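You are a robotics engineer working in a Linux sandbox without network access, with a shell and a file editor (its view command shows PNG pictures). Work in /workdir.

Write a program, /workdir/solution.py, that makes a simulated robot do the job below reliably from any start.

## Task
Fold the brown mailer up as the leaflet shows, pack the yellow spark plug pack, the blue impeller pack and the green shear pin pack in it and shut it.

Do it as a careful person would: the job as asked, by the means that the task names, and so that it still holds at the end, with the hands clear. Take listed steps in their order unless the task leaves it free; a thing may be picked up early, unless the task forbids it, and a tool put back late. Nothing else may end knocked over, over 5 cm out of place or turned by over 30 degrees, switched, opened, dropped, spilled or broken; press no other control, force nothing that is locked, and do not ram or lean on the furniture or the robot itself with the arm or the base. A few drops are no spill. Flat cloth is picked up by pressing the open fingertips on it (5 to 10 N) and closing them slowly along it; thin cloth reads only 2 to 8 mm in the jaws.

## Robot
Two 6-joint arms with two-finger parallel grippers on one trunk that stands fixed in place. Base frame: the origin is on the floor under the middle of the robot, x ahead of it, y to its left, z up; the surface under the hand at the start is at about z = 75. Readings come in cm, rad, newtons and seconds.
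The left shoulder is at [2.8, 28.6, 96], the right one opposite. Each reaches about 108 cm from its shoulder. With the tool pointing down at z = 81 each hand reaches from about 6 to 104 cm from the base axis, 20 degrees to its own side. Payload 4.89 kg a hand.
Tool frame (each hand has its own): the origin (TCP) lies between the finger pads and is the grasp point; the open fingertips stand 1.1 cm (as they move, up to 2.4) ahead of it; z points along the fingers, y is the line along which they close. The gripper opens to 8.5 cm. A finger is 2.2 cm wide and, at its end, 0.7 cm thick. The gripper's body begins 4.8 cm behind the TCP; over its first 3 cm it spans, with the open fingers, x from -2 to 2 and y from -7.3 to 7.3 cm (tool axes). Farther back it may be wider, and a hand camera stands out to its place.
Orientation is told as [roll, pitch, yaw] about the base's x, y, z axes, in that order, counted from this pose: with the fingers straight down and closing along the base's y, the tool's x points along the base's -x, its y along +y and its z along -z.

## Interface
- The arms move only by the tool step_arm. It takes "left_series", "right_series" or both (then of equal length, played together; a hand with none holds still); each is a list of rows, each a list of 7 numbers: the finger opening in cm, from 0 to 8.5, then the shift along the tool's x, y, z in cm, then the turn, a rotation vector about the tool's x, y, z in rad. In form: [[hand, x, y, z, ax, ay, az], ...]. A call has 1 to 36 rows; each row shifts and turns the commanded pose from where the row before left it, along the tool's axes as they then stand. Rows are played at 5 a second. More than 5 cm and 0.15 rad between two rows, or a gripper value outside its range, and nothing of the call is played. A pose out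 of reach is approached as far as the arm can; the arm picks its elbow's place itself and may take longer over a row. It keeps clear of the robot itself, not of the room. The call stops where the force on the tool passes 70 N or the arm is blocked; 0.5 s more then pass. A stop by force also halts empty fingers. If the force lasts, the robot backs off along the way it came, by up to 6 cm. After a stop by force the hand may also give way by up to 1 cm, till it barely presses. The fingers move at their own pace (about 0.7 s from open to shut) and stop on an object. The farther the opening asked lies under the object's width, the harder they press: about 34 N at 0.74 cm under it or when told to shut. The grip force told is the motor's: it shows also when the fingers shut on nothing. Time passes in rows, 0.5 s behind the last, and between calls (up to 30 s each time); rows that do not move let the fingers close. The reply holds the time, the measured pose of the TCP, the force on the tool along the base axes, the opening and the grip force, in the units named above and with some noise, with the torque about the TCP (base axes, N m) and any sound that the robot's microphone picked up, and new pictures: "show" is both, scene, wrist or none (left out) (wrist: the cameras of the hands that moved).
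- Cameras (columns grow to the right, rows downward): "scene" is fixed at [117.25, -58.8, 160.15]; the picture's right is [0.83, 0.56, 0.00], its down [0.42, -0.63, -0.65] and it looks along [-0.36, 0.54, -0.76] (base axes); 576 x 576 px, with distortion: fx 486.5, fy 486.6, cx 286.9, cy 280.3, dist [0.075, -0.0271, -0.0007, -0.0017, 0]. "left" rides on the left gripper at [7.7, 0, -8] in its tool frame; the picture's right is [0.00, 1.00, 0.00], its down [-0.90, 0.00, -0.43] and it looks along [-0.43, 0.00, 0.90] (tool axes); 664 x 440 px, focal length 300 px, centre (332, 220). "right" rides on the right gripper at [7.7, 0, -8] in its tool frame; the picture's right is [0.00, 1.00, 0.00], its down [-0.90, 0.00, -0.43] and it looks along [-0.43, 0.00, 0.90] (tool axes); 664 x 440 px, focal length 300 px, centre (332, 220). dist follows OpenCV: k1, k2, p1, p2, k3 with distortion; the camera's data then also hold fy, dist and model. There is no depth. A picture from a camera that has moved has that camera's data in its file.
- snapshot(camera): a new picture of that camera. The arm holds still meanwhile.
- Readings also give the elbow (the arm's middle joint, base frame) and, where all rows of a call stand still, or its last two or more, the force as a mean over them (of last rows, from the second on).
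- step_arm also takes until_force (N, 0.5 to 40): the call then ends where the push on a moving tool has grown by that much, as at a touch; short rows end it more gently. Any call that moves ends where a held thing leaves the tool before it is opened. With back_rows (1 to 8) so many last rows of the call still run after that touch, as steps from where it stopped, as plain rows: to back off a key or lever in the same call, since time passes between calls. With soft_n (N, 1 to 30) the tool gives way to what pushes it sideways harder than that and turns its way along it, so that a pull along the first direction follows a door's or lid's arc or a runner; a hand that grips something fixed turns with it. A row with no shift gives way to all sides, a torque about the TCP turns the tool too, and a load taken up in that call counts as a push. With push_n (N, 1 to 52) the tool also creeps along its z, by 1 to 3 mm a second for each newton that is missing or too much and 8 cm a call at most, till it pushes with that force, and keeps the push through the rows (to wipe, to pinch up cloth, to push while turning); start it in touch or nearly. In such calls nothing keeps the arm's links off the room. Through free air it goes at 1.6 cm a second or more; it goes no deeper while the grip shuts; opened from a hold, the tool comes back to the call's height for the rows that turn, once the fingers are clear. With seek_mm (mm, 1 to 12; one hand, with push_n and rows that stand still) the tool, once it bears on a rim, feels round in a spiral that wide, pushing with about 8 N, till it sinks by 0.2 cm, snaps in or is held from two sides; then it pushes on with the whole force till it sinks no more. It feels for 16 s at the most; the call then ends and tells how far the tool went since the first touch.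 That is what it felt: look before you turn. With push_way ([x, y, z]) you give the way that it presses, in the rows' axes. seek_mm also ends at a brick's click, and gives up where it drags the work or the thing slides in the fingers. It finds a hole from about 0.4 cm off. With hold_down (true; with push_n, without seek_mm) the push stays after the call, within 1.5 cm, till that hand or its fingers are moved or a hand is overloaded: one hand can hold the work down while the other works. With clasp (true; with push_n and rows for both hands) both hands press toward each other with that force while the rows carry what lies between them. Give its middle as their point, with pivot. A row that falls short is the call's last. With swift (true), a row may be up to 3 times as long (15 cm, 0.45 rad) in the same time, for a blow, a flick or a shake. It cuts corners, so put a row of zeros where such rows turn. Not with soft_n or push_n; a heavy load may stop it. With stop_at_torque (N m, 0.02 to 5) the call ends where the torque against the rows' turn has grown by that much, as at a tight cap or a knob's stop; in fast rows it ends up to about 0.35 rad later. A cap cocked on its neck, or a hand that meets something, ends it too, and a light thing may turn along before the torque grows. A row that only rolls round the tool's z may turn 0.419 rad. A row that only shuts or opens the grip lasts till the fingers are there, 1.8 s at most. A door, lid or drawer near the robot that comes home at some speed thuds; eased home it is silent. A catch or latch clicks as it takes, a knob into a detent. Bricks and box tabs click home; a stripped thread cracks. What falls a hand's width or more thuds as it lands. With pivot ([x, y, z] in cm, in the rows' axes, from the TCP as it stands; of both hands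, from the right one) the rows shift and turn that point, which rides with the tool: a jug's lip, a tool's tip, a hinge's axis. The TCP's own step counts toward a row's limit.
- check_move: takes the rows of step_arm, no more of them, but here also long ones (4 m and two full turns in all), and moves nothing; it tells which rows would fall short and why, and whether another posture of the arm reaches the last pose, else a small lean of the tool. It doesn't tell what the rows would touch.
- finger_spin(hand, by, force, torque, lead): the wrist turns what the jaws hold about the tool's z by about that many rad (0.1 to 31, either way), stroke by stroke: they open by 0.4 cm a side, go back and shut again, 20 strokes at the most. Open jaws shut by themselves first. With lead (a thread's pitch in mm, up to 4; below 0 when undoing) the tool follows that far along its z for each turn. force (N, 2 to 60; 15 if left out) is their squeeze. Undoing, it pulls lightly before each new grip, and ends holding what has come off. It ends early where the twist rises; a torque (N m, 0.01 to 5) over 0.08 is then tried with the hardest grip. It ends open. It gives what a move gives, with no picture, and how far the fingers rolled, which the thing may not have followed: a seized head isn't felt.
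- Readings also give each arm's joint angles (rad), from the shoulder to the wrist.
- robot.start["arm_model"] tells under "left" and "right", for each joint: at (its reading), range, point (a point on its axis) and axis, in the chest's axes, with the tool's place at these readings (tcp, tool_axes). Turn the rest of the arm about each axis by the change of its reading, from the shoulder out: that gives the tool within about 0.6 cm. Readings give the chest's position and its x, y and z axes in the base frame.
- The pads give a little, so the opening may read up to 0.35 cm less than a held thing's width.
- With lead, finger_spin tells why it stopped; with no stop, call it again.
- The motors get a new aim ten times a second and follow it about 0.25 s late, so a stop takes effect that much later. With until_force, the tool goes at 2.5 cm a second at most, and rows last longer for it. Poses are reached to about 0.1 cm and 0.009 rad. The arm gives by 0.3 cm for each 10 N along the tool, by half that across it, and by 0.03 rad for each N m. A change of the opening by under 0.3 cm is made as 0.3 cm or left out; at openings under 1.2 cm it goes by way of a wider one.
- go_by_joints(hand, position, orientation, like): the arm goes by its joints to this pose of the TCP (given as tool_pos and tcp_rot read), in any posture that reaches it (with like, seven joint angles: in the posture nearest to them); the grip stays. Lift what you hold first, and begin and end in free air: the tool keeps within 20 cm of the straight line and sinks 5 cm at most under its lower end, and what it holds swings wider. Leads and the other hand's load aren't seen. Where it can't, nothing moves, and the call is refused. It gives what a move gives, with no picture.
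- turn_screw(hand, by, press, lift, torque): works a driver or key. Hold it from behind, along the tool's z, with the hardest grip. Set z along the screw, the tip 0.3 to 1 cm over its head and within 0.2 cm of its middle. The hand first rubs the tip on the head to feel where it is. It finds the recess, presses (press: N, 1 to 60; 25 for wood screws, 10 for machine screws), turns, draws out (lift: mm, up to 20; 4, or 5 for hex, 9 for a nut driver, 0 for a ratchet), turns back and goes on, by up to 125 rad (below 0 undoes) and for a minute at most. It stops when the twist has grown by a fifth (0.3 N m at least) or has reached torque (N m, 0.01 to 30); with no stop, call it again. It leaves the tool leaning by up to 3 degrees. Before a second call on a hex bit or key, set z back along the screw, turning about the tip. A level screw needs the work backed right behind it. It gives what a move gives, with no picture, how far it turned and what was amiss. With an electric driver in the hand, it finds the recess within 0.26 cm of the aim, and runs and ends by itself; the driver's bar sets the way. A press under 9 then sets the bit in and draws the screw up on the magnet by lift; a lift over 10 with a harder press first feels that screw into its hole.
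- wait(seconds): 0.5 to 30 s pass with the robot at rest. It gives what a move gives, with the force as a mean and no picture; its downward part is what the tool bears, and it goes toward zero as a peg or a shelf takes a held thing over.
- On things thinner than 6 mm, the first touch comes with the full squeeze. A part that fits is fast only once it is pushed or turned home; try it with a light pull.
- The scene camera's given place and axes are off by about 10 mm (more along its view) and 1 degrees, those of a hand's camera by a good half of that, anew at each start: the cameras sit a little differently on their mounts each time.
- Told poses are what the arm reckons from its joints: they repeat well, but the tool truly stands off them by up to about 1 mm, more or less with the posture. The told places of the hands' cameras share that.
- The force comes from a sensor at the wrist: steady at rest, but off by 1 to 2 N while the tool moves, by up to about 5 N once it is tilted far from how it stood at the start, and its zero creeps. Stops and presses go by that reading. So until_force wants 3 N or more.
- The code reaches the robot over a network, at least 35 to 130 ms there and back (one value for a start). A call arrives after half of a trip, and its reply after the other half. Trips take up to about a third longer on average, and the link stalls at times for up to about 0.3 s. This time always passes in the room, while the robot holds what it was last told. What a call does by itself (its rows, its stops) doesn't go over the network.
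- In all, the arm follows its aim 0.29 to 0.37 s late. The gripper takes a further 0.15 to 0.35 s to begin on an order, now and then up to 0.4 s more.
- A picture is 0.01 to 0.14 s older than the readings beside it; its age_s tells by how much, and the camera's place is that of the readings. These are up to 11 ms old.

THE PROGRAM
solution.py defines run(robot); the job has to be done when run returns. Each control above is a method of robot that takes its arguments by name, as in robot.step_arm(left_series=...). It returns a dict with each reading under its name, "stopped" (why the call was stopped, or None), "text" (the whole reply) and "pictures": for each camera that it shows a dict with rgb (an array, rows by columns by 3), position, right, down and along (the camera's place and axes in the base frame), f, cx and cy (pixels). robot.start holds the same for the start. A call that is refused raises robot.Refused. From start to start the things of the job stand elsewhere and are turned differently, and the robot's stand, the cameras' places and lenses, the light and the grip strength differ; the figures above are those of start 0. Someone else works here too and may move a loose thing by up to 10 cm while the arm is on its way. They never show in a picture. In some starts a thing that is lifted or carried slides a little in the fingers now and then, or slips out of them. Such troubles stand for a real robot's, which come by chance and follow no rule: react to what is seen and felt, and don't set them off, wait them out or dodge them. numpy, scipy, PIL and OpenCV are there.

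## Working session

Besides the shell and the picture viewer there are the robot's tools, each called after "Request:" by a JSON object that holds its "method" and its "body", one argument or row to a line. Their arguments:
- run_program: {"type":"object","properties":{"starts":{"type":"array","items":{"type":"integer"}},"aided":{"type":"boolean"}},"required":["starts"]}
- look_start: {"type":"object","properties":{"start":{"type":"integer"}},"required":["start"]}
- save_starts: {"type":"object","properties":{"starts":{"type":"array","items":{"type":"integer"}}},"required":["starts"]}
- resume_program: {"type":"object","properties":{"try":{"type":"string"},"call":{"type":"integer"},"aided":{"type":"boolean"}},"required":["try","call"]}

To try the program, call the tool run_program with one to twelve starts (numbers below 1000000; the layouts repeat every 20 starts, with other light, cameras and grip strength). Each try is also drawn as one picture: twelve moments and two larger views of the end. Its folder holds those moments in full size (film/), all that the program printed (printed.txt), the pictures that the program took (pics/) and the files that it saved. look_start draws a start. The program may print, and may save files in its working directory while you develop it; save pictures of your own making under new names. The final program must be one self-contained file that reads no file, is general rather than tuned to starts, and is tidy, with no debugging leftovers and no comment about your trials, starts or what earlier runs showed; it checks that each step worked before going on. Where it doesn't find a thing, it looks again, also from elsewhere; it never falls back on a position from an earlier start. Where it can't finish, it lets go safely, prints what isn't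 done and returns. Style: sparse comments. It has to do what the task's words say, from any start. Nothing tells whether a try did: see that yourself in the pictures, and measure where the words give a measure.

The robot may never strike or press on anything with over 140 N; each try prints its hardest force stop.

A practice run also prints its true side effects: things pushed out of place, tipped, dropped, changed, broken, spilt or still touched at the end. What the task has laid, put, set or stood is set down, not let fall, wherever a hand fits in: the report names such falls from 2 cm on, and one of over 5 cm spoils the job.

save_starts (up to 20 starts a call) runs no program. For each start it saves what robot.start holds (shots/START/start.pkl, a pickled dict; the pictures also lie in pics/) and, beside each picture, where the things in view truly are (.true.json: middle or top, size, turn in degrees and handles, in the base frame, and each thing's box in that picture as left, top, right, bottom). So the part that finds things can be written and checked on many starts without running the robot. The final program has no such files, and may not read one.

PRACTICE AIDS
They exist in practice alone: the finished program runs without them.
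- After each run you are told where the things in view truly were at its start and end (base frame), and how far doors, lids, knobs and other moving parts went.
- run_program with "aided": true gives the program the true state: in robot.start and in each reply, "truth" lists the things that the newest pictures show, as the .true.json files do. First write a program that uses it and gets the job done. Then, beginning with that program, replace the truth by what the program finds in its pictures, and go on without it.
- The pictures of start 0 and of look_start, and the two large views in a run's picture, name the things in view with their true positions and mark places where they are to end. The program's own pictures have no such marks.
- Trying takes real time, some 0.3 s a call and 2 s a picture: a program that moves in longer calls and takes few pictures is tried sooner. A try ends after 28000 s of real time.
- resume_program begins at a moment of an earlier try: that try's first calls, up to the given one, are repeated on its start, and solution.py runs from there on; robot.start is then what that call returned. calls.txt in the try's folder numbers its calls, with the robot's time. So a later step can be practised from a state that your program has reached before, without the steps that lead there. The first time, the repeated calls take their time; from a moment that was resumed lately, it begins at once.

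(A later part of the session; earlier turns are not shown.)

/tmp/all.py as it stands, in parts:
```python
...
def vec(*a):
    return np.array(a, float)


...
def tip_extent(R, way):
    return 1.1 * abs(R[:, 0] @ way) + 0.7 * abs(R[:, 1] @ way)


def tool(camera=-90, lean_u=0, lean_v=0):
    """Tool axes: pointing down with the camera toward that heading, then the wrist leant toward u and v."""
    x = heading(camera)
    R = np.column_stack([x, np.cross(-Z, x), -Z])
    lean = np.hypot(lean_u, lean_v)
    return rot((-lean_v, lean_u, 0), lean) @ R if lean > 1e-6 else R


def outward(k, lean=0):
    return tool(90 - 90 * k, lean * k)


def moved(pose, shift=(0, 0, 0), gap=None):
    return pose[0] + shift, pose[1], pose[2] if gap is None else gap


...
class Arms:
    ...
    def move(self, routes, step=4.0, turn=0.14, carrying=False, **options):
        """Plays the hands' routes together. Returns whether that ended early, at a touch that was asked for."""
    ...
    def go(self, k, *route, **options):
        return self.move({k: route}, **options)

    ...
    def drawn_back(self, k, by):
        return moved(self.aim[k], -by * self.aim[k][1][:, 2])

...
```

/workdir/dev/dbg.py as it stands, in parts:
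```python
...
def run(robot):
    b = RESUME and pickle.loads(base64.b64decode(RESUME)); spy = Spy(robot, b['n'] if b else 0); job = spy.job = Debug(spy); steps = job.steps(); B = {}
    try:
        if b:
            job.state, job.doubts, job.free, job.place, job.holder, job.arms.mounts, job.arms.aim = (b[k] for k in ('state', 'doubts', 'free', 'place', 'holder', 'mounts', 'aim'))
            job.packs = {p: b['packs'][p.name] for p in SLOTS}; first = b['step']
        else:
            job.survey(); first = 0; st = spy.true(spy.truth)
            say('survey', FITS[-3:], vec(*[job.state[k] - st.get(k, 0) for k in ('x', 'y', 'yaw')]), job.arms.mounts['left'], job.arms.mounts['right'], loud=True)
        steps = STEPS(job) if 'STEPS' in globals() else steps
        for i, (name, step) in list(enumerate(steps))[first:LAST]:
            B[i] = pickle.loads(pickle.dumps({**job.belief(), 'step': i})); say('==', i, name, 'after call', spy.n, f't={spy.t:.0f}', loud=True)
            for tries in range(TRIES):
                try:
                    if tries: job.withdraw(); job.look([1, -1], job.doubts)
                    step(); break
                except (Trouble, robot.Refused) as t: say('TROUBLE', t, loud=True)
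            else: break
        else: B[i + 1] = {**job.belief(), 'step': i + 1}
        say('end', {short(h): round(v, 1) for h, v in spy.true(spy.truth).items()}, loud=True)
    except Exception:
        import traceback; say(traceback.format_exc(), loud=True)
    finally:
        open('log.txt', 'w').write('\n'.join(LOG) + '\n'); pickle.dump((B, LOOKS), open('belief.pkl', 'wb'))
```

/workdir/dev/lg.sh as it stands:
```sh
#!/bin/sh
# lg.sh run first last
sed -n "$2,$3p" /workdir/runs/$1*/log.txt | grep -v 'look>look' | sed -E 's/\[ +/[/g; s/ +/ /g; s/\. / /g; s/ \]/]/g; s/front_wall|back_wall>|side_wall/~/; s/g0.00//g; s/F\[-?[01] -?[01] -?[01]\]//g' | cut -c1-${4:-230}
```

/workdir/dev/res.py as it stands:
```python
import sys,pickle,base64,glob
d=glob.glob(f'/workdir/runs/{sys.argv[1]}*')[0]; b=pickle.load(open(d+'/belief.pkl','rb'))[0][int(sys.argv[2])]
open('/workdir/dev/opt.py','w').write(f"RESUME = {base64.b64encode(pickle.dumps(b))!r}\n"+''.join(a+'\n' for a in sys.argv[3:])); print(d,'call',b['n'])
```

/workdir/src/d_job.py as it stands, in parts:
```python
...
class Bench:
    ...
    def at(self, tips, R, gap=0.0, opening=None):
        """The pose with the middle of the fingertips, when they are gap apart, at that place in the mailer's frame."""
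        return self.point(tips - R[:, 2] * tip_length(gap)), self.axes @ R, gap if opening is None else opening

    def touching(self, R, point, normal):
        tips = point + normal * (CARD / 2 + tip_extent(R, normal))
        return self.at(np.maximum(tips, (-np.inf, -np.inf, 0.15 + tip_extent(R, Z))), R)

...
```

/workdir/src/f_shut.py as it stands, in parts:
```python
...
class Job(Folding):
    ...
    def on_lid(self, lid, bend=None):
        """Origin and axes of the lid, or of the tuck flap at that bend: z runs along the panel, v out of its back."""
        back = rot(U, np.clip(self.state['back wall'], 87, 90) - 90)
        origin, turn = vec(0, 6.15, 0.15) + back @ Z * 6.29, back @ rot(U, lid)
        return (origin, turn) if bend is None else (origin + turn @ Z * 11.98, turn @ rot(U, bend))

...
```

```bash
cd /workdir && python3 - <<'E'
import sys; sys.path.insert(0,'dev'); from ed import Ed
e=Ed('f_shut.py')
e("pack.width + 2 if gap","pack.width + 1.4 if gap")
e('''"""The left hand takes the flap from the side and bends it."""''','''"""The left hand takes the flap from the side and bends it, while the right one backs the lid."""''')
e("""        self.go(-1, at(lid, bent, 18, 3.5), at(lid, bent, 11, 3.5), at(lid, bent, 6.3, 3.5), 1)
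""","""        origin, turn = self.on_lid(47)
        self.back(origin + turn @ Z * 2, turn @ V)
        self.go(-1, at(lid, bent, 18, 3.5), at(lid, bent, 11, 3.5), at(lid, bent, 6.3, 3.5), 1)
""")
e("""        self.go(-1, at(47, 60, 16, 2.5), self.at((-22, -4, 20), outward(-1), 6))
""","""        self.move({-1: [at(47, 60, 16, 2.5), self.at((-22, -4, 20), outward(-1), 6)],
                   1: [self.arms.drawn_back(1, 14), self.at((24, -4, 20), outward(1))]})
""")
e("""        R = tool(0, 45, 25)
        stop = vec(0, 6.45 + tip_extent(R, V), 4.3)
        self.go(1, self.at((20, 12, 14), R), self.at(stop + vec(2, 2.5, 2), R), self.at(stop, R))
""","""        self.back(vec(0, 6.3, 4.3), V)
""")
e("""    def tuck_flap(self):""","""    def back(self, point, normal):
        \"\"\"Sets the right fingertips behind that point, so that the light box cannot give way.\"\"\"
        R = tool(0, 45, 25)
        stop = self.touching(R, point, normal)
        self.go(1, self.at((20, 12, 16), R), moved(stop, self.axes @ vec(2, 2.5, 2)), stop)

    def tuck_flap(self):""")
e=Ed('d_job.py')
e("agree > 30 and share > 0.8","agree > 30 and share > 0.72")
E
sed -i 's/b = RESUME and pickle.loads/b = RESUME and robot.start["time"] > 0 and pickle.loads/' dev/dbg.py
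python3 dev/mock.py 3 2>&1 | grep -v "^[a-z]" ; python3 dev/res.py 050 11; ./mk.sh dev/dbg.py dev/opt.py
```

```text
3 start [ 52.92  18.66 -89.41]
/workdir/runs/050_start3 call 300
```

Request:
{"method": "resume_program", "body": {
  "try": "050_start3",
  "call": 300,
  "aided": true
}}

```text
start 3: the program ran to its end; ended at 556 s after 12 calls; force stops 0; side effects: none; picture: runs/051_start3/film.png
truly, at the start (base frame, cm): brown mailer middle [52.9, 18.7, 75.1], turned -90.0 degrees; yellow spark plug pack middle [45.0, -23.7, 77.1], turned 94.0 degrees; brown mailer inside top [53.3, 18.7, 75.3], turned -90.0 degrees; blue impeller pack middle [51.9, -23.2, 77.2], turned 94.0 degrees; green shear pin pack middle [59.9, -22.6, 76.9], turned 94.0 degrees; brown mailer back wall middle [62.2, 18.7, 75.1], turned to -0.0 degrees (shut 90.0, open 0.0); brown mailer right outer wall middle [53.0, 5.2, 75.1], turned to 0.0 degrees (shut 90.0, open 0.0); brown mailer front wall middle [43.6, 18.6, 75.1], turned to 0.0 degrees (shut 90.0, open 0.0); brown mailer right back ear middle [62.2, 6.0, 75.1], turned to 0.0 degrees (shut 90.0, open 0.0); brown mailer right wall top middle [53.0, 1.7, 75.1], turned to 0.0 degrees (shut 90.0, open 0.0); brown mailer right front ear middle [43.8, 5.9, 75.1], turned to -0.0 degrees (shut 90.0, open 0.0); brown mailer left outer wall middle [52.8, 32.2, 75.1], turned to 0.0 degrees (shut 90.0, open 0.0); brown mailer right inner wall middle [53.1, -1.7, 75.1], turned to 0.0 degrees (shut 90.0, open 0.0); brown mailer lid middle [71.4, 18.8, 75.1], turned to 0.0 degrees (shut 90.0, open 0.0); brown mailer left back ear middle [62.0, 31.5, 75.1], turned to 0.0 degrees (shut 90.0, open 0.0); spares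 board middle [53.4, -23.1, 75.4], turned 94.0 degrees
truly, at the end (base frame, cm): brown mailer middle [75.6, 16.0, 75.1], turned -9.0 degrees; yellow spark plug pack middle [45.1, -21.0, 77.1], turned 82.0 degrees; blue impeller pack middle [51.5, -23.3, 77.2], turned 97.0 degrees; brown mailer tuck flap middle [76.5, 22.1, 96.2], turned to -0.0 degrees (shut 90.0, open 0.0); brown mailer front wall middle [74.7, 9.9, 78.3], turned to 90.2 degrees (shut 90.0, open 0.0); brown mailer left wall top middle [65.7, 17.5, 81.5], turned to 80.0 degrees (shut 90.0, open 0.0); brown mailer lid middle [76.5, 22.1, 87.4], turned to -0.0 degrees (shut 90.0, open 0.0); brown mailer left lid wing middle [65.1, 23.5, 87.5], turned to 8.4 degrees (shut 90.0, open 0.0); brown mailer left outer wall middle [65.4, 17.5, 78.3], turned to 89.6 degrees (shut 90.0, open 0.0); brown mailer right wall top middle [85.5, 14.5, 81.5], turned to 80.8 degrees (shut 90.0, open 0.0); brown mailer right front ear middle [85.0, 11.1, 78.2], turned to 89.6 degrees (shut 90.0, open 0.0); brown mailer right inner wall middle [85.1, 14.6, 78.5], turned to 98.5 degrees (shut 90.0, open 0.0); brown mailer right lid wing middle [87.9, 20.3, 87.5], turned to 1.1 degrees (shut 90.0, open 0.0); brown mailer back wall middle [76.5, 22.1, 78.3], turned to 90.0 degrees (shut 90.0, open 0.0); brown mailer right outer wall middle [85.8, 14.4, 78.3], turned to 89.6 degrees (shut 90.0, open 0.0); mailer leaflet middle [95.2, 9.4, 88.3], turned -99.0 degrees
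truly, parts that move: brown mailer back wall turns from 90 (shut) to 0 (open) degrees: -0 at the start, -0 to 90 on the way, 90 at the end; brown mailer right outer wall turns from 90 (shut) to 0 (open) degrees: 0 at the start, 0 to 90.4 on the way, 89.6 at the end; brown mailer front wall turns from 90 (shut) to 0 (open) degrees: 0 at the start, 0 to 90.3 on the way, 90.2 at the end; brown mailer right back ear turns from 90 (shut) to 0 (open) degrees: 0 at the start, 0 to 90 on the way, 89.6 at the end; brown mailer right wall top turns from 90 (shut) to 0 (open) degrees: 0 at the start, 0 to 99.4 on the way, 80.8 at the end; brown mailer right front ear turns from 90 (shut) to 0 (open) degrees: -0 at the start, -0 to 90 on the way, 89.6 at the end; brown mailer left outer wall turns from 90 (shut) to 0 (open) degrees: 0 at the start, 0 to 90.4 on the way, 89.6 at the end; brown mailer right inner wall turns from 90 (shut) to 0 (open) degrees: 0 at the start, 0 to 109.2 on the way, 98.5 at the end
== 11 bending the tuck flap after call 300 t=529
TROUBLE the tuck flap is not in the fingers
   look 311 BAD the mailer does not look as expected [(9, 0.07), (11, 0.08), (11, 0.08), (13, 0.11), (12, 0.19), (7, 0.1), (19, 0.17), (16, 0.14), (20, 0.18), (17, 0.16)] {'lid': 38.1, 'Rwing': 88.9, 'Lwing': 81.6, 'x': -13.48, 'y': 0.25, 'yaw': -97.9}
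TROUBLE the right hand does not reach
end {'front': 90.2, 'back': 90.0, 'lid': -0.0, 'flap': -0.0, 'RfrontE': 89.6, 'RbackE': 89.6, 'Rwing': 1.1, 'Rtop': 80.8, 'Rinner': 98.5, 'LfrontE': 89.6, 'LbackE': 89.6, 'Lwing': 8.4, 'Louter': 89.6, 'Ltop': 80.0, 'Linner': 99.3, 'x': np.float64(75.6), 'y': np.float64(16.0), 'yaw': np.float64(-8.6)}
```

```bash
cd /workdir; dev/lg.sh 051 1 300 210 | grep -v "grip>\|withdraw" | sed 's/the commanded pose.*//'
```

```text
== 11 bending the tuck flap after call 300 t=529
301 532s tuck_flap>back R[15.49 -20.08 7.99]F[1 2 0] | front=90 back=90 RbackE=90 LfrontE=90 LbackE=90 Lwing=8 Louter=90 Ltop=80 Linner=99 x=75.6 y=16.0 yaw=-8.6 
302 538s tuck_flap L[-6.4 -3.31 18.38]g3.46 | Rinner=98 
303 539s tuck_flap>set_gap L[-6.27 -3.25 18.37] | 
TROUBLE the tuck flap is not in the fingers
 look 311 BAD the mailer does not look as expected [(9, 0.07), (11, 0.08), (11, 0.08), (13, 0.11), (12, 0.19), (7, 0.1), (19, 0.17), (16, 0.14), (20, 0.18), (17, 0.16)] {'lid': 38.1, 'Rwing': 88.9, 'Lwing': 81.
312 556s tuck_flap>back R[-4.46 -12.6 18.51] | RfrontE=90 Rtop=81 right hand out of reach, approached as far as the arm can: row 9 (row 9: joint 3 at its end (1 is at the shoulder); short by 1.2 cm and 0.052 ra
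TROUBLE the right hand does not reach
end {'front': 90.2, 'back': 90.0, 'lid': -0.0, 'flap': -0.0, 'RfrontE': 89.6, 'RbackE': 89.6, 'Rwing': 1.1, 'Rtop': 80.8, 'Rinner': 98.5, 'LfrontE': 89.6, 'LbackE': 89.6, 'Lwing': 8.4, 'Louter': 89.6, 'Ltop': 8
```

Request:
{"method": "run_program", "body": {
  "starts": [4,7,19],
  "aided": true
}}

```text
start 4: the program ran to its end; ended at 600 s after 305 calls; force stops 0; side effects: none; picture: runs/052_start4/film.png
truly, at the start (base frame, cm): brown mailer middle [47.2, 10.4, 75.1], turned -117.0 degrees; yellow spark plug pack middle [59.1, -21.8, 77.1], turned -90.0 degrees; brown mailer inside top [47.6, 10.2, 75.3], turned -117.0 degrees; blue impeller pack middle [52.1, -21.8, 77.2], turned -90.0 degrees; green shear pin pack middle [44.1, -21.7, 76.9], turned -90.0 degrees; brown mailer left back ear middle [61.1, 17.7, 75.1], turned to 0.0 degrees (shut 90.0, open 0.0); brown mailer left outer wall middle [53.3, 22.5, 75.1], turned to 0.0 degrees (shut 90.0, open 0.0); brown mailer left lid wing middle [69.0, 12.4, 75.1], turned to 0.0 degrees (shut 90.0, open 0.0); brown mailer left wall top middle [54.9, 25.6, 75.1], turned to 0.0 degrees (shut 90.0, open 0.0); brown mailer left inner wall middle [56.4, 28.7, 75.1], turned to 0.0 degrees (shut 90.0, open 0.0); brown mailer back wall middle [55.5, 6.2, 75.1], turned to -0.0 degrees (shut 90.0, open 0.0); used spark plug middle [62.4, -54.5, 79.4], turned 180.0 degrees; used spark plug middle [66.0, -54.5, 79.4], turned 180.0 degrees; spares board middle [50.6, -21.7, 75.4], turned -90.0 degrees; brown mailer lid middle [63.7, 2.1, 75.1], turned to -0.0 degrees (shut 90.0, open 0.0); spark plug block middle [62.4, -54.5, 76.5], turned 180.0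 degrees
truly, at the end (base frame, cm): brown mailer right wall top middle [55.6, 15.4, 81.5], turned to 81.8 degrees (shut 90.0, open 0.0); brown mailer left wall top middle [61.1, 34.6, 81.5], turned to 78.7 degrees (shut 90.0, open 0.0); brown mailer right outer wall middle [55.5, 15.1, 78.3], turned to 89.6 degrees (shut 90.0, open 0.0); brown mailer left outer wall middle [61.2, 35.0, 78.3], turned to 89.7 degrees (shut 90.0, open 0.0); brown mailer right inner wall middle [55.7, 15.7, 78.4], turned to 97.5 degrees (shut 90.0, open 0.0); brown mailer right lid wing middle [55.8, 16.1, 78.9], turned to 89.0 degrees (shut 90.0, open 0.0); brown mailer left inner wall middle [61.0, 34.3, 78.5], turned to 100.5 degrees (shut 90.0, open 0.0); brown mailer left lid wing middle [60.8, 33.9, 78.9], turned to 89.0 degrees (shut 90.0, open 0.0); brown mailer lid middle [58.3, 25.0, 81.3], turned to 90.3 degrees (shut 90.0, open 0.0); brown mailer tuck flap middle [52.7, 26.6, 78.3], turned to 89.3 degrees (shut 90.0, open 0.0); brown mailer front wall middle [52.4, 26.7, 78.3], turned to 89.1 degrees (shut 90.0, open 0.0); spares board middle [50.6, -21.7, 75.4], turned -90.0 degrees; brown mailer back wall middle [64.2, 23.3, 78.3], turned to 91.2 degrees (shut 90.0, open 0.0)
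truly, parts that move: brown mailer left back ear turns from 90 (shut) to 0 (open) degrees: 0 at the start, -27.8 to 146.6 on the way, 89.6 at the end; brown mailer left outer wall turns from 90 (shut) to 0 (open) degrees: 0 at the start, 0 to 90.4 on the way, 89.7 at the end; brown mailer left lid wing turns from 90 (shut) to 0 (open) degrees: 0 at the start, 0 to 90 on the way, 89 at the end; brown mailer left wall top turns from 90 (shut) to 0 (open) degrees: 0 at the start, -0.5 to 85 on the way, 78.7 at the end; brown mailer left inner wall turns from 90 (shut) to 0 (open) degrees: 0 at the start, 0 to 111.8 on the way, 100.5 at the end; brown mailer back wall turns from 90 (shut) to 0 (open) degrees: -0 at the start, -0 to 91.2 on the way, 91.2 at the end; brown mailer lid turns from 90 (shut) to 0 (open) degrees: -0 at the start, -0 to 90.3 on the way, 90.3 at the end; brown mailer left front ear turns from 90 (shut) to 0 (open) degrees: -0 at the start, -24.3 to 149.2 on the way, 89.6 at the end
survey [(181, 0.8), (223, 0.96), (223, 0.96)] [-0.06 -0.01  0.04] [ 0.31  0.78 -0.37  0.47 -0.41  0.11] [ 0.07  0.02 -1.2  -0.2   0.23 -0.31]
== 0 raising the front wall after call 9 t=12
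== 1 raising the back wall after call 58 t=99
== 2 folding the right ears in after call 93 t=177
== 3 folding the left ears in after call 111 t=224
== 4 rolling the left side wall after call 130 t=274
== 5 rolling the right side wall after call 156 t=318
== 6 packing the green shear pin pack after call 186 t=370
== 7 packing the yellow spark plug pack after call 208 t=409
== 8 packing the blue impeller pack after call 227 t=442
== 9 setting the box ready after call 245 t=472
== 10 bending the wings after call 259 t=492
== 11 bending the tuck flap after call 274 t=522
TROUBLE stopped in row 18 (left hand): the arm was blocked (forearm on something outside); the commanded pose is now the measured one
== 12 shutting the lid after call 294 t=570
end {'front': 89.1, 'back': 91.2, 'lid': 90.3, 'flap': 89.3, 'RfrontE': 89.5, 'RbackE': 89.6, 'Rwing': 89.0, 'Router': 89.6, 'Rtop': 81.8, 'Rinner': 97.5, 'LfrontE': 89.6, 'LbackE': 89.6, 'Lwing': 89.0, 'Louter': 89.7, 'Ltop': 78.7, 'Linner': 100.5, 'x': np.float64(58.3), 'y': np.float64(25.0), 'yaw': np.float64(-105.7)}

start 7: the program ran to its end; ended at 24 s after 21 calls; force stops 0; side effects: none; picture: runs/052_start7/film.png
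truly, at the start (base frame, cm): brown mailer middle [47.7, 26.1, 75.1], turned -92.0 degrees; yellow spark plug pack middle [54.3, -7.5, 77.1], turned -86.0 degrees; brown mailer inside top [48.1, 26.0, 75.3], turned -92.0 degrees; blue impeller pack middle [47.3, -8.0, 77.2], turned -86.0 degrees; green shear pin pack middle [39.3, -8.5, 76.9], turned -86.0 degrees; brown mailer left back ear middle [57.3, 38.4, 75.1], turned to 0.0 degrees (shut 90.0, open 0.0); brown mailer left lid wing middle [66.6, 36.9, 75.1], turned to 0.0 degrees (shut 90.0, open 0.0); brown mailer left outer wall middle [48.2, 39.6, 75.1], turned to 0.0 degrees (shut 90.0, open 0.0); brown mailer left wall top middle [48.3, 43.0, 75.1], turned to 0.0 degrees (shut 90.0, open 0.0); brown mailer left inner wall middle [48.4, 46.5, 75.1], turned to 0.0 degrees (shut 90.0, open 0.0); brown mailer back wall middle [57.0, 25.7, 75.1], turned to -0.0 degrees (shut 90.0, open 0.0); brown mailer lid middle [66.1, 25.4, 75.1], turned to -0.0 degrees (shut 90.0, open 0.0); spares board middle [45.8, -8.1, 75.4], turned -86.0 degrees; brown mailer left front ear middle [39.0, 39.1, 75.1], turned to -0.0 degrees (shut 90.0, open 0.0); brown mailer tuck flap middle [74.9, 25.0, 75.1], turned to -0.0 degrees (shut 90.0, open 0.0); mailer leaflet middle [89.5, 31.8, 88.3], turned -89.0 degrees
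truly, at the end (base frame, cm): brown mailer middle [47.7, 26.1, 75.1], turned -92.0 degrees; yellow spark plug pack middle [54.3, -7.5, 77.1], turned -86.0 degrees; brown mailer inside top [48.1, 26.0, 75.3], turned -92.0 degrees; blue impeller pack middle [47.3, -8.0, 77.2], turned -86.0 degrees; green shear pin pack middle [39.3, -8.5, 76.9], turned -86.0 degrees; brown mailer left inner wall middle [48.4, 46.5, 75.1], turned to 0.0 degrees (shut 90.0, open 0.0); brown mailer right inner wall middle [46.9, 5.7, 75.1], turned to 0.0 degrees (shut 90.0, open 0.0); spares board middle [45.8, -8.1, 75.4], turned -86.0 degrees; brown mailer left wall top middle [48.3, 43.0, 75.1], turned to 0.0 degrees (shut 90.0, open 0.0); brown mailer right wall top middle [47.0, 9.1, 75.1], turned to 0.0 degrees (shut 90.0, open 0.0); brown mailer left outer wall middle [48.2, 39.6, 75.1], turned to 0.0 degrees (shut 90.0, open 0.0); brown mailer right outer wall middle [47.1, 12.6, 75.1], turned to 0.0 degrees (shut 90.0, open 0.0); brown mailer left front ear middle [39.0, 39.1, 75.1], turned to -0.0 degrees (shut 90.0, open 0.0); brown mailer right front ear middle [38.0, 13.7, 75.1], turned to -0.0 degrees (shut 90.0, open 0.0); brown mailer left back ear middle [57.3, 38.4, 75.1], turned to 0.0 degrees (shut 90.0, open 0.0); brown mailer right back ear middle [56.3, 13.0, 75.1], turned to 0.0 degrees (shut 90.0, open 0.0)
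truly, parts that move: brown mailer left back ear turns from 90 (shut) to 0 (open) degrees: 0 at the start, 0 to 0 on the way, 0 at the end; brown mailer left lid wing turns from 90 (shut) to 0 (open) degrees: 0 at the start, 0 to 0 on the way, 0 at the end; brown mailer left outer wall turns from 90 (shut) to 0 (open) degrees: 0 at the start, 0 to 0 on the way, 0 at the end; brown mailer left wall top turns from 90 (shut) to 0 (open) degrees: 0 at the start, 0 to 0 on the way, 0 at the end; brown mailer left inner wall turns from 90 (shut) to 0 (open) degrees: 0 at the start, 0 to 0 on the way, 0 at the end; brown mailer back wall turns from 90 (shut) to 0 (open) degrees: -0 at the start, -0 to -0 on the way, -0 at the end; brown mailer lid turns from 90 (shut) to 0 (open) degrees: -0 at the start, -0 to -0 on the way, -0 at the end; brown mailer left front ear turns from 90 (shut) to 0 (open) degrees: -0 at the start, -0 to -0 on the way, -0 at the end
survey [(89, 0.46), (203, 0.91), (201, 0.91)] [ 0.03 -0.12  0.23] [-0.05 -0.05 -0.5   0.07  0.14 -0.47] [ 0.31 -0.1  -1.25 -0.03  0.13  0.03]
== 0 raising the front wall after call 9 t=12
TROUBLE the front wall is out of reach
TROUBLE the front wall is out of reach
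end {'back': -0.0, 'lid': -0.0, 'flap': -0.0, 'RfrontE': -0.0, 'RbackE': 0.0, 'Rwing': 0.0, 'Router': 0.0, 'Rtop': 0.0, 'Rinner': 0.0, 'LfrontE': -0.0, 'LbackE': 0.0, 'Lwing': 0.0, 'Louter': 0.0, 'Ltop': 0.0, 'Linner': 0.0, 'x': np.float64(47.7), 'y': np.float64(26.1), 'yaw': np.float64(-92.3)}

start 19: the program ran to its end; ended at 311 s after 150 calls; force stops 1, the hardest at 70 N; side effects: spares front is still touched; picture: runs/052_start19/film.png
truly, at the start (base frame, cm): brown mailer middle [46.5, 17.9, 75.1], turned -52.0 degrees; yellow spark plug pack middle [47.6, -12.5, 77.1], turned 57.0 degrees; brown mailer inside top [46.8, 18.2, 75.3], turned -52.0 degrees; blue impeller pack middle [53.4, -16.3, 77.2], turned 57.0 degrees; green shear pin pack middle [60.1, -20.7, 76.9], turned 57.0 degrees; brown mailer lid middle [60.9, 29.4, 75.1], turned to 0.0 degrees (shut 90.0, open 0.0); brown mailer back wall middle [53.8, 23.7, 75.1], turned to -0.0 degrees (shut 90.0, open 0.0); brown mailer tuck flap middle [67.8, 34.8, 75.1], turned to -0.0 degrees (shut 90.0, open 0.0); brown mailer left lid wing middle [53.9, 38.5, 75.1], turned to 0.0 degrees (shut 90.0, open 0.0); brown mailer right lid wing middle [68.2, 20.4, 75.1], turned to 0.0 degrees (shut 90.0, open 0.0); spares board middle [54.6, -17.1, 75.4], turned 57.0 degrees; brown mailer left back ear middle [45.8, 33.6, 75.1], turned to 0.0 degrees (shut 90.0, open 0.0); brown mailer right back ear middle [61.6, 13.7, 75.1], turned to 0.0 degrees (shut 90.0, open 0.0); brown mailer left outer wall middle [38.1, 28.5, 75.1], turned to 0.0 degrees (shut 90.0, open 0.0); brown mailer right outer wall middle [54.9, 7.4, 75.1], turned to 0.0 degrees (shut 90.0, open 0.0);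 brown mailer left wall top middle [35.9, 31.3, 75.1], turned to 0.0 degrees (shut 90.0, open 0.0)
truly, at the end (base frame, cm): brown mailer middle [47.1, 24.0, 75.2], turned -90.0 degrees; yellow spark plug pack middle [47.6, -12.5, 77.1], turned 57.0 degrees; brown mailer inside top [47.5, 24.0, 75.3], turned -90.0 degrees; blue impeller pack middle [53.4, -16.3, 77.2], turned 57.0 degrees; green shear pin pack middle [60.1, -20.7, 76.9], turned 57.0 degrees; brown mailer left wall top middle [47.1, 34.0, 81.6], turned to 70.7 degrees (shut 90.0, open 0.0); brown mailer left inner wall middle [47.1, 33.7, 78.6], turned to 108.3 degrees (shut 90.0, open 0.0); brown mailer left front ear middle [43.7, 34.0, 78.2], turned to 89.6 degrees (shut 90.0, open 0.0); brown mailer left outer wall middle [47.1, 34.4, 78.3], turned to 89.9 degrees (shut 90.0, open 0.0); brown mailer front wall middle [40.9, 24.0, 78.3], turned to 89.7 degrees (shut 90.0, open 0.0); brown mailer right front ear middle [43.7, 13.9, 78.2], turned to 87.2 degrees (shut 90.0, open 0.0); brown mailer left back ear middle [50.8, 34.0, 78.5], turned to 89.6 degrees (shut 90.0, open 0.0); brown mailer right back ear middle [50.9, 13.8, 78.5], turned to 86.1 degrees (shut 90.0, open 0.0); brown mailer right outer wall middle [47.1, 10.5, 75.2], turned to 0.6 degrees (shut 90.0, open 0.0); brown mailer left lid wing middle [54.5, 35.6, 87.5], turned to 0.9 degrees (shut 90.0, open 0.0); brown mailer back wall middle [53.6, 24.0, 78.3], turned to 83.4 degrees (shut 90.0, open 0.0)
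truly, parts that move: brown mailer lid turns from 90 (shut) to 0 (open) degrees: 0 at the start, 0 to 4.8 on the way, 0.8 at the end; brown mailer back wall turns from 90 (shut) to 0 (open) degrees: -0 at the start, -0 to 86.1 on the way, 83.4 at the end; brown mailer tuck flap turns from 90 (shut) to 0 (open) degrees: -0 at the start, -0 to -0 on the way, 0 at the end; brown mailer left lid wing turns from 90 (shut) to 0 (open) degrees: 0 at the start, 0 to 1.1 on the way, 0.9 at the end; brown mailer right lid wing turns from 90 (shut) to 0 (open) degrees: 0 at the start, 0 to 0 on the way, 0 at the end; brown mailer left back ear turns from 90 (shut) to 0 (open) degrees: 0 at the start, -26.3 to 149.6 on the way, 89.6 at the end; brown mailer right back ear turns from 90 (shut) to 0 (open) degrees: 0 at the start, -25 to 147.9 on the way, 86.1 at the end; brown mailer left outer wall turns from 90 (shut) to 0 (open) degrees: 0 at the start, -0.1 to 90.4 on the way, 89.9 at the end
survey [(196, 0.92), (200, 0.93), (202, 0.93)] [ 0.02  0.01 -0.04] [-0.25 -0.15 -0.11 -0.07  0.18 -0.25] [-0.06  0.22 -0.55 -0.64 -0.33 -0.57]
== 0 raising the front wall after call 9 t=12
== 1 raising the back wall after call 55 t=94
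== 2 folding the right ears in after call 90 t=173
== 3 folding the left ears in after call 108 t=220
== 4 rolling the left side wall after call 127 t=269
TROUBLE stopped in row 4 (left hand): the force on the tool passed its limit at 70 N (the readings are from after the stop); the commanded pose is now the measured one
TROUBLE the left hand does not reach
end {'front': 89.7, 'back': 83.4, 'lid': 0.8, 'flap': 0.0, 'RfrontE': 87.2, 'RbackE': 86.1, 'Rwing': 0.0, 'Router': 0.6, 'Rtop': 1.2, 'Rinner': 1.3, 'LfrontE': 89.6, 'LbackE': 89.6, 'Lwing': 0.9, 'Louter': 89.9, 'Ltop': 70.7, 'Linner': 108.3, 'x': np.float64(47.1), 'y': np.float64(24.0), 'yaw': np.float64(-90.0)}
```

View /workdir/runs/052_start4/film.png

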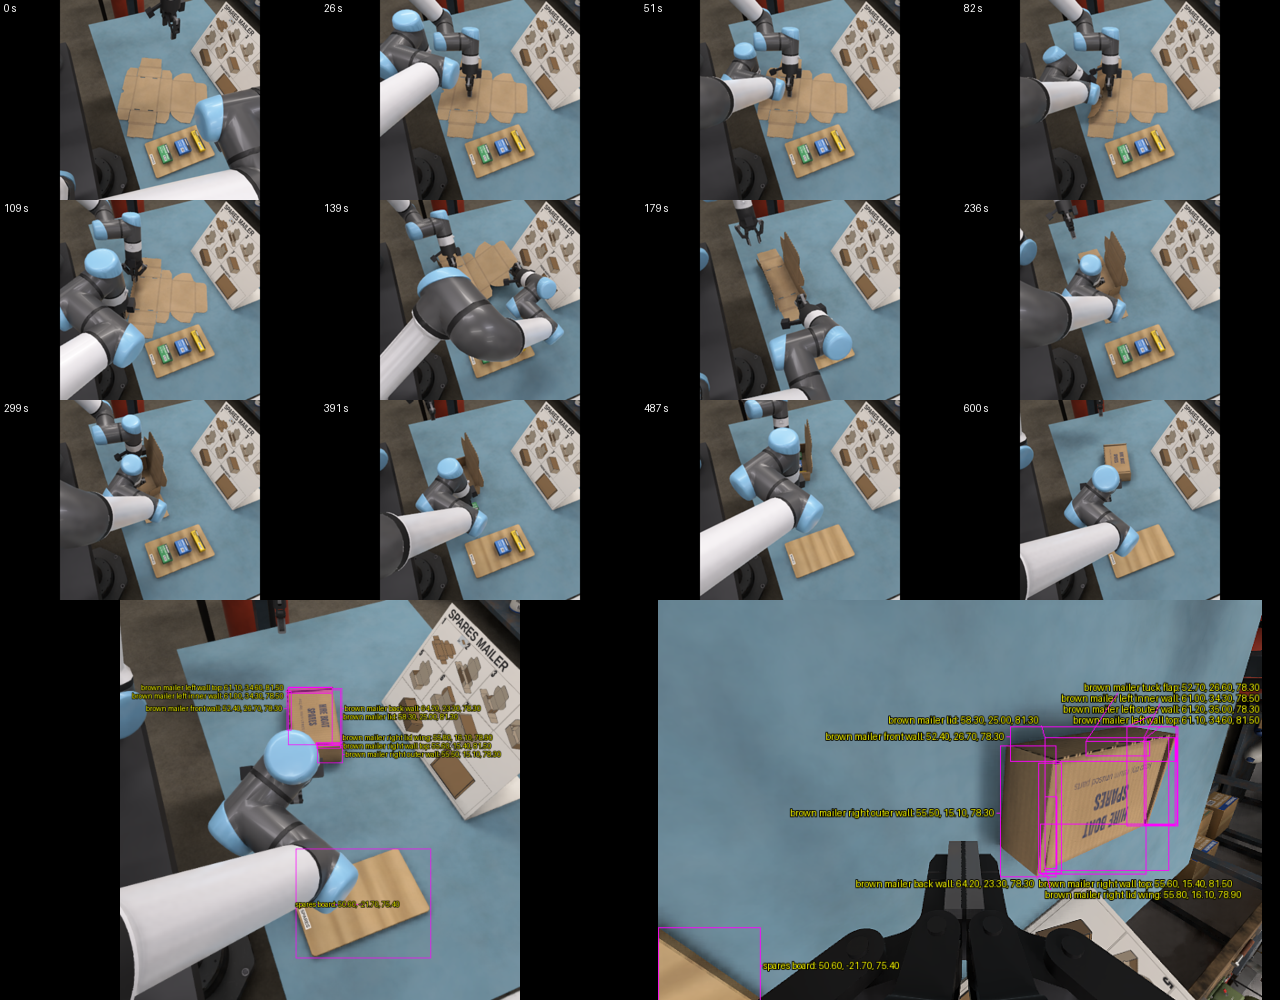

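```bash
cd /workdir && sed -i 's#runs/$1\*/log#runs/$1*/log#' dev/lg.sh; dev/lg.sh 052_start4 1 400 200 | sed 's/the commanded pose.*//' > /tmp/l4; sed -n '/== 0/,/== 1 /p' /tmp/l4; sed -n '/== 11/,$p' /tmp/l4 | grep -v withdraw; grep check runs/052_start7/log.txt | cut -c1-330
```

```text
== 0 raising the front wall after call 9 t=12
10 ~>reaches check left hand would fall short: row 2, 3, 4 (row 2: the arm would meet the robot's body; short by 7.4 cm and 0.0 rad; another posture of the arm reaches the last pose)
11 ~>reaches check every row is in reach
12 17s ~ R[18.11 -12.06 18.07] L[-2.02 1.99 12.03] | 
 look 15 [(275, 0.96)] {'x': -0.14, 'y': -0.05, 'yaw': 0.2}
16 20s ~>press L[2.03 1.95 0.48]F[1 1 2] | 
17 22s ~>press L[2 1.98 0.34]F[-1 -1 21] | 
18 24s ~>press L[1.99 1.98 0.33]F[3 3 26] | 
19 25s ~ R[10.12 -12.06 18.04] L[1.99 1.98 0.33]F[4 3 26] | 
 look 21 [(153, 0.98), (151, 0.97), (149, 0.97)] {'x': -0.15, 'y': -0.05, 'yaw': 0.1}
22 28s ~>prise R[3.09 -14.38 0.41] L[1.98 1.99 0.32]F[3 3 26] | 
23 30s ~>prise R[3.09 -14.4 -0.01] L[1.98 1.99 0.32]F[3 4 26] | 
24 31s ~>prise R[3.09 -14.4 -0.01] L[1.98 1.99 0.32]F[3 4 26] | 
25 32s ~>prise R[3.06 -13.59 0.02] L[1.98 1.99 0.32]F[3 3 26] | 
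26 34s ~>prise R[3.06 -13.4 0.05]F[-1 -5 0] L[1.98 1.99 0.32]F[3 4 26] | 
27 36s ~>prise R[3.07 -13.4 0.06]F[1 -10 2] L[1.98 1.99 0.33]F[3 3 26] | 
28 40s ~>prise R[4.07 -15.07 5.56] L[1.97 1.99 0.32]F[3 3 26] | 
29 41s ~ R[10.1 -12.08 18.06] L[1.97 1.99 0.32]F[2 3 26] | 
 look 31 [(148, 0.98), (147, 0.97), (148, 0.97)] {'x': -0.14, 'y': -0.05, 'yaw': 0.1}
32 45s ~>prise R[3.07 -14.4 0.36] L[1.98 1.98 0.32]F[2 3 26] | 
33 46s ~>prise R[3.09 -14.39 -0.03] L[1.98 1.98 0.32]F[3 3 26] | 
34 48s ~>prise R[3.09 -14.39 -0.03] L[1.98 1.98 0.32]F[3 3 26] | 
35 49s ~>prise R[3.05 -13.55 0.02] L[1.98 1.98 0.32]F[3 3 26] | 
36 51s ~>prise R[3.07 -13.39 0.01]F[0 -5 2] L[1.97 1.98 0.32]F[2 3 26] | 
37 52s ~>prise R[3.07 -13.39 0.02]F[0 -13 0] L[1.97 1.98 0.33]F[3 4 26] | 
38 56s ~>prise R[4.04 -15.02 5.56] L[1.98 2 0.33]F[3 4 26] | 
39 58s ~ R[10.11 -11.94 18.01] L[1.97 2.01 0.33]F[2 3 26] | 
 look 41 [(152, 0.98), (155, 0.98), (155, 0.98)] {'x': -0.17, 'y': -0.05, 'yaw': 0.2}
42 62s ~>prise R[3.06 -14.38 0.35] L[1.96 2.01 0.32]F[3 3 25] | 
43 63s ~>prise R[3.09 -14.38 -0.04] L[1.96 2 0.33]F[3 4 25] | 
44 64s ~>prise R[3.09 -14.38 -0.04] L[1.96 2 0.32]F[3 3 26] | 
45 66s ~>prise R[3.05 -13.53 0.01] L[1.96 2 0.32]F[3 3 26] | 
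46 67s ~>prise R[3.08 -13.35 -0.03]F[0 -4 0] L[1.96 2 0.33]F[2 4 25] | 
47 69s ~>prise R[3.08 -13.34 -0.02]F[0 -12 1] L[1.96 2.01 0.33]F[3 4 25] | 
48 73s ~>prise R[4.07 -14.99 5.52] L[1.98 2.06 0.32]F[3 6 24] | front=16 
49 74s ~ R[10.04 -11.94 17.97] L[1.98 2.05 0.32]F[2 5 25] | 
 look 51 [(153, 0.97), (153, 0.98), (155, 0.98)] {'x': -0.21, 'y': -0.05, 'yaw': 0.1}
52 82s ~ R[4.54 -2.13 3.23]F[5 -9 10] L[1.97 2.02 0.32]F[2 6 24] | front=143 RfrontE=-16 LfrontE=-16 
53 91s ~>wait R[4.55 -2.03 3.07]F[3 -6 7] L[1.96 2.01 0.32]F[3 5 25] | front=145 RfrontE=-24 LfrontE=-24 
54 94s ~ R[10.09 -12.01 18.03] L[1.97 2 0.32]F[2 4 26] | front=86 RfrontE=-10 LfrontE=-10 
 look 56 [(137, 0.93), (136, 0.92), (143, 0.93)] {'x': -0.0, 'y': -0.14, 'yaw': -0.0}
57 98s ~>lift_off L[-4.97 1.35 11.46]F[2 0 1] | 
58 99s ~ R[26.04 -3.96 19.94] | 
== 1 raising the back wall after call 58 t=99
== 11 bending the tuck flap after call 274 t=522
275 526s tuck_flap>back R[0.11 5.52 8.57]F[2 2 1] | back=91 lid=39 
276 530s tuck_flap L[-18.39 -3.71 19.74]F[3 1 2]g3.48 | x=58.1 stopped in row 18 (left hand): the arm was blocked (forearm on something outside); 
TROUBLE stopped in row 18 (left hand): the arm was blocked (forearm on something outside); 
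 look 284 [(223, 0.99), (211, 0.99), (218, 0.99)] {'x': 0.05, 'y': 0.0, 'yaw': -0.2}
285 547s tuck_flap>back R[0.03 5.44 8.55]F[2 1 1] | hardest press of base, trunk or arm so far: 50 N
286 551s tuck_flap L[-6.49 -2.83 18.58]F[0 0 2]g3.48 | hardest press of base, trunk or arm so far: 50 N
287 553s tuck_flap>set_gap L[-6.38 -2.85 18.59]F[1 0 2]g0.29 | lid=35 hardest press of base, trunk or arm so far: 50 N
288 561s tuck_flap L[-6.4 -4.7 11.91]F[1 0 2]g0.31 | lid=48 flap=90 x=58.6 hardest press of base, trunk or arm so far: 50 N
289 564s tuck_flap L[-6.38 -5.75 13.54]g0.31 | flap=57 x=58.4 hardest press of base, trunk or arm so far: 50 N
290 565s tuck_flap>set_gap L[-6.41 -5.76 13.55]g2.47 | lid=45 flap=50 hardest press of base, trunk or arm so far: 50 N
291 569s tuck_flap R[24 -4 20.03] L[-22.19 -4.1 19.96]g6.00 | hardest press of base, trunk or arm so far: 50 N
 look 294 [(190, 0.98), (191, 0.97), (189, 0.97)] {'Louter': 4.5, 'x': -0.1, 'y': 0.06, 'yaw': -0.1}
== 12 shutting the lid after call 294 t=570
295 574s shut>back R[0.01 7.31 4.28]F[1 2 0] | hardest press of base, trunk or arm so far: 50 N
296 579s shut R[0.03 7.36 4.3]F[2 4 0] L[-0.11 -2.85 10.91]F[-3 -5 1]g3.84 | lid=55 flap=110 x=58.6 hardest press of base, trunk or arm so far: 50 N
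297 583s shut L[-0.06 -4.96 8.69]g5.28 | lid=70 flap=102 x=58.3 hardest press of base, trunk or arm so far: 50 N
298 587s shut L[-0.08 -5.54 6.08]F[0 0 2]g5.28 | lid=90 flap=89 Rwing=89 Lwing=89 hardest press of base, trunk or arm so far: 50 N
299 589s shut>lift_off L[-0.13 -6.42 15.97]g5.23 | hardest press of base, trunk or arm so far: 50 N
300 590s shut>lift_off R[6.85 11.05 10.54]F[2 1 0] | hardest press of base, trunk or arm so far: 50 N
301 594s shut R[23.94 -6 14.02]F[2 1 0] L[-24.09 -6.19 13.86]F[2 0 1] | hardest press of base, trunk or arm so far: 50 N
302 598s shut>wait | hardest press of base, trunk or arm so far: 50 N
 look 305 [(367, 0.99), (364, 0.99), (363, 0.99)] {'x': 0.11, 'y': -0.04, 'yaw': -0.2}
end {'front': 89.1, 'back': 91.2, 'lid': 90.3, 'flap': 89.3, 'RfrontE': 89.5, 'RbackE': 89.6, 'Rwing': 89.0, 'Router': 89.6, 'Rtop': 81.8, 'Rinner': 97.5, 'LfrontE': 89.6, 'LbackE': 89.6, 'Lwing': 89.
10 front_wall>reaches check left hand would fall short: row 2 (row 2: the arm would meet the other arm; short by 5.8 cm and 0.0 rad; another posture of the arm reaches the last pose)
11 front_wall>reaches check left hand would fall short: row 1, 2, 3, 4 (row 1: the arm would meet the robot's body; short by 7.1 cm and 0.279 rad; another posture of the arm reaches the last pose)
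20 front_wall>reaches check left hand would fall short: row 2 (row 2: the arm would meet the other arm; short by 6.1 cm and 0.0 rad; another posture of the arm reaches the last pose)
21 front_wall>reaches check left hand would fall short: row 1, 2, 3, 4 (row 1: the arm would meet the robot's body; short by 6.5 cm and 0.14 rad; another posture of the arm reaches the last pose)
```

```bash
cd /workdir && dev/lg.sh 052_start19 1 400 330 | sed 's/the commanded pose is now the measured one//' > /tmp/l19; sed -n '/== 0/,/== 1 /p' /tmp/l19 | grep "prise" | cut -c1-110 | grep "F\[[-0-9]* -[0-9][0-9]\|front\|F\[[-0-9]* -[89]"; sed -n '/== 4/,$p' /tmp/l19 | tail -22; sed -n '/== 4/,/== 6/p' /tmp/l4 | grep lock | cut -c1-150
```

```text
26 34s ~>prise R[2.93 -13.53 0.02]F[0 -9 2] L[1.98 1.96 0.33]F[0 4 24] | 
35 49s ~>prise R[2.92 -13.53 0.11]F[1 -13 3] L[1.99 1.94 0.33]F[0 2 24] | 
44 64s ~>prise R[2.93 -13.53 -0.01]F[2 -12 2] L[1.99 1.93 0.33]F[0 2 24] | 
45 68s ~>prise R[4.02 -15.03 5.59] L[1.99 1.95 0.33]F[0 2 25] | front=16 
129 274s ~ L[-16.01 -2.08 18] | x=47.1 
 look 131 [(124, 0.94)] {'x': 0.11, 'y': -0.07, 'yaw': 0.8}
132 277s ~ L[-26.05 -0.05 12.02]F[2 0 0] | back=79 
133 279s ~>tilt R[5.12 -6.24 5.21]g0.30 | front=85 Router=5 Rtop=2 y=23.8 
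135 281s ~ L[-21.58 -0.03 1.87] | 
136 283s ~>lower R[4.51 -6.32 2.88]F[2 0 1]g0.30 | front=90 Router=1 Louter=14 Ltop=7 Linner=7 
137 286s ~ L[-11.39 -0.09 10.31] | Louter=82 Ltop=6 Linner=5 y=23.9 
 look 139 [(90, 0.98), (90, 0.98), (90, 0.98)] {'x': 0.1, 'y': -0.19, 'yaw': 0.1}
140 290s ~ L[-7.76 -0.04 4.88]F[0 1 2]g7.62 | LfrontE=90 LbackE=97 Louter=90 Ltop=69 Linner=17 
141 294s ~ L[-9.09 -0.1 2.1]F[-2 0 1]g4.03 | back=81 LbackE=93 Ltop=61 Linner=90 
142 296s ~>lock L[-9.99 -0.08 2.16]g2.33 | Ltop=59 Linner=109 
143 298s ~>lock L[-9.98 1.42 2.21]F[1 -2 1]g2.00 | LbackE=90 Linner=112 stopped in row 6 (left hand): the held thing left the tool; 
144 301s ~>lock L[-10.32 1.53 2.04]F[4 -2 1]g0.93 | back=82 Linner=120 
145 303s ~>lock L[-10.31 1.51 1.99]F[-2 -3 31]g0.93 | 
146 304s ~>lock L[-10.29 1.52 1.97]F[-1 -6 41]g0.93 | Ltop=62 Linner=118 
147 306s ~>lock L[-10.3 1.53 1.78]F[-1 -6 48]g0.93 | Ltop=64 Linner=115 
148 308s ~>lock R[4.32 -6.34 2.9]F[1 -2 3]g0.33 L[-10.37 1.23 1.47]g0.93 | Ltop=74 Linner=106 stopped in row 4 (left hand): the force on the tool passed its limit at 70 N (the readings are from after the stop); 
TROUBLE stopped in row 4 (left hand): the force on the tool passed its limit at 70 N (the readings are from after the stop); 
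149 310s withdraw>relax L[-10.32 1.31 1.54]F[1 0 2]g2.92 | 
150 311s withdraw L[-10.21 -0.63 4.01]F[1 -2 -2]g2.92 | Ltop=71 Linner=108 left hand out of reach, approached as far as the arm can: row 3 (row 3: the arm would meet the robot's body; short by 0.8 cm and 0.0 rad)
TROUBLE the left hand does not reach
end {'front': 89.7, 'back': 83.4, 'lid': 0.8, 'flap': 0.0, 'RfrontE': 87.2, 'RbackE': 86.1, 'Rwing': 0.0, 'Router': 0.6, 'Rtop': 1.2, 'Rinner': 1.3, 'LfrontE': 89.6, 'LbackE': 89.6, 'Lwing': 0.9, 'Louter': 89.9, 'Ltop': 70.7, 'Linner': 108.3, 'x': np.float64(47.1), 'y': np.float64(24.0), 'yaw': np.float64(-90.0)}
145 301s ~>lock L[-10.09 -0.09 2.18]g2.09 | Ltop=72 Linner=99 stopped in row 4 (left hand): the held thing left the tool; 
146 302s ~>lock L[-9.99 -0.04 2.19]g2.21 | Linner=97 
147 304s ~>lock L[-9.85 0.99 2.14]F[-3 0 -3]g1.99 | stopped in row 5 (left hand): the held thing left the tool; 
148 307s ~>lock L[-10.33 1.39 2.21]g0.91 | Ltop=68 Linner=112 y=18.0 
149 309s ~>lock R[4.27 -6.18 2.84]F[-4 2 -3]g0.29 L[-10.32 1.43 2.08]F[-4 -3 27]g0.96 | Ltop=77 Linner=103 
150 311s ~>lock R[4.28 -6.18 2.84]F[-4 2 -3]g0.29 L[-10.3 1.48 1.59]F[-4 -2 27]g0.91 | Ltop=80 Linner=100 heard: click, click
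151 312s ~>lock>relax L[-10.29 1.42 1.61]F[-2 0 -2]g0.96 | back=87 
152 313s ~>lock>set_gap L[-10.27 1.39 1.67]F[-4 0 -2]g2.52 | y=17.9 
153 315s ~>lock L[-10.01 -0 10.11]g2.52 | 
178 357s ~>lock R[9.84 -0.05 2.3]F[0 -1 3]g2.47 | Rtop=84 Rinner=81 
179 361s ~>lock R[10.24 1.46 2.35]F[-1 -5 7]g0.91 | Rtop=71 Rinner=109 
180 363s ~>lock R[10.23 1.47 2.09]F[5 -3 28]g0.96 | Rtop=81 Rinner=99 heard: click, click
181 364s ~>lock>relax R[10.22 1.45 2.11]g0.96 | 
182 366s ~>lock>set_gap R[10.24 1.39 2.1]F[2 -1 0]g2.52 | Rinner=98 
183 367s ~>lock R[9.92 0.03 10.04]g2.52 | 
```

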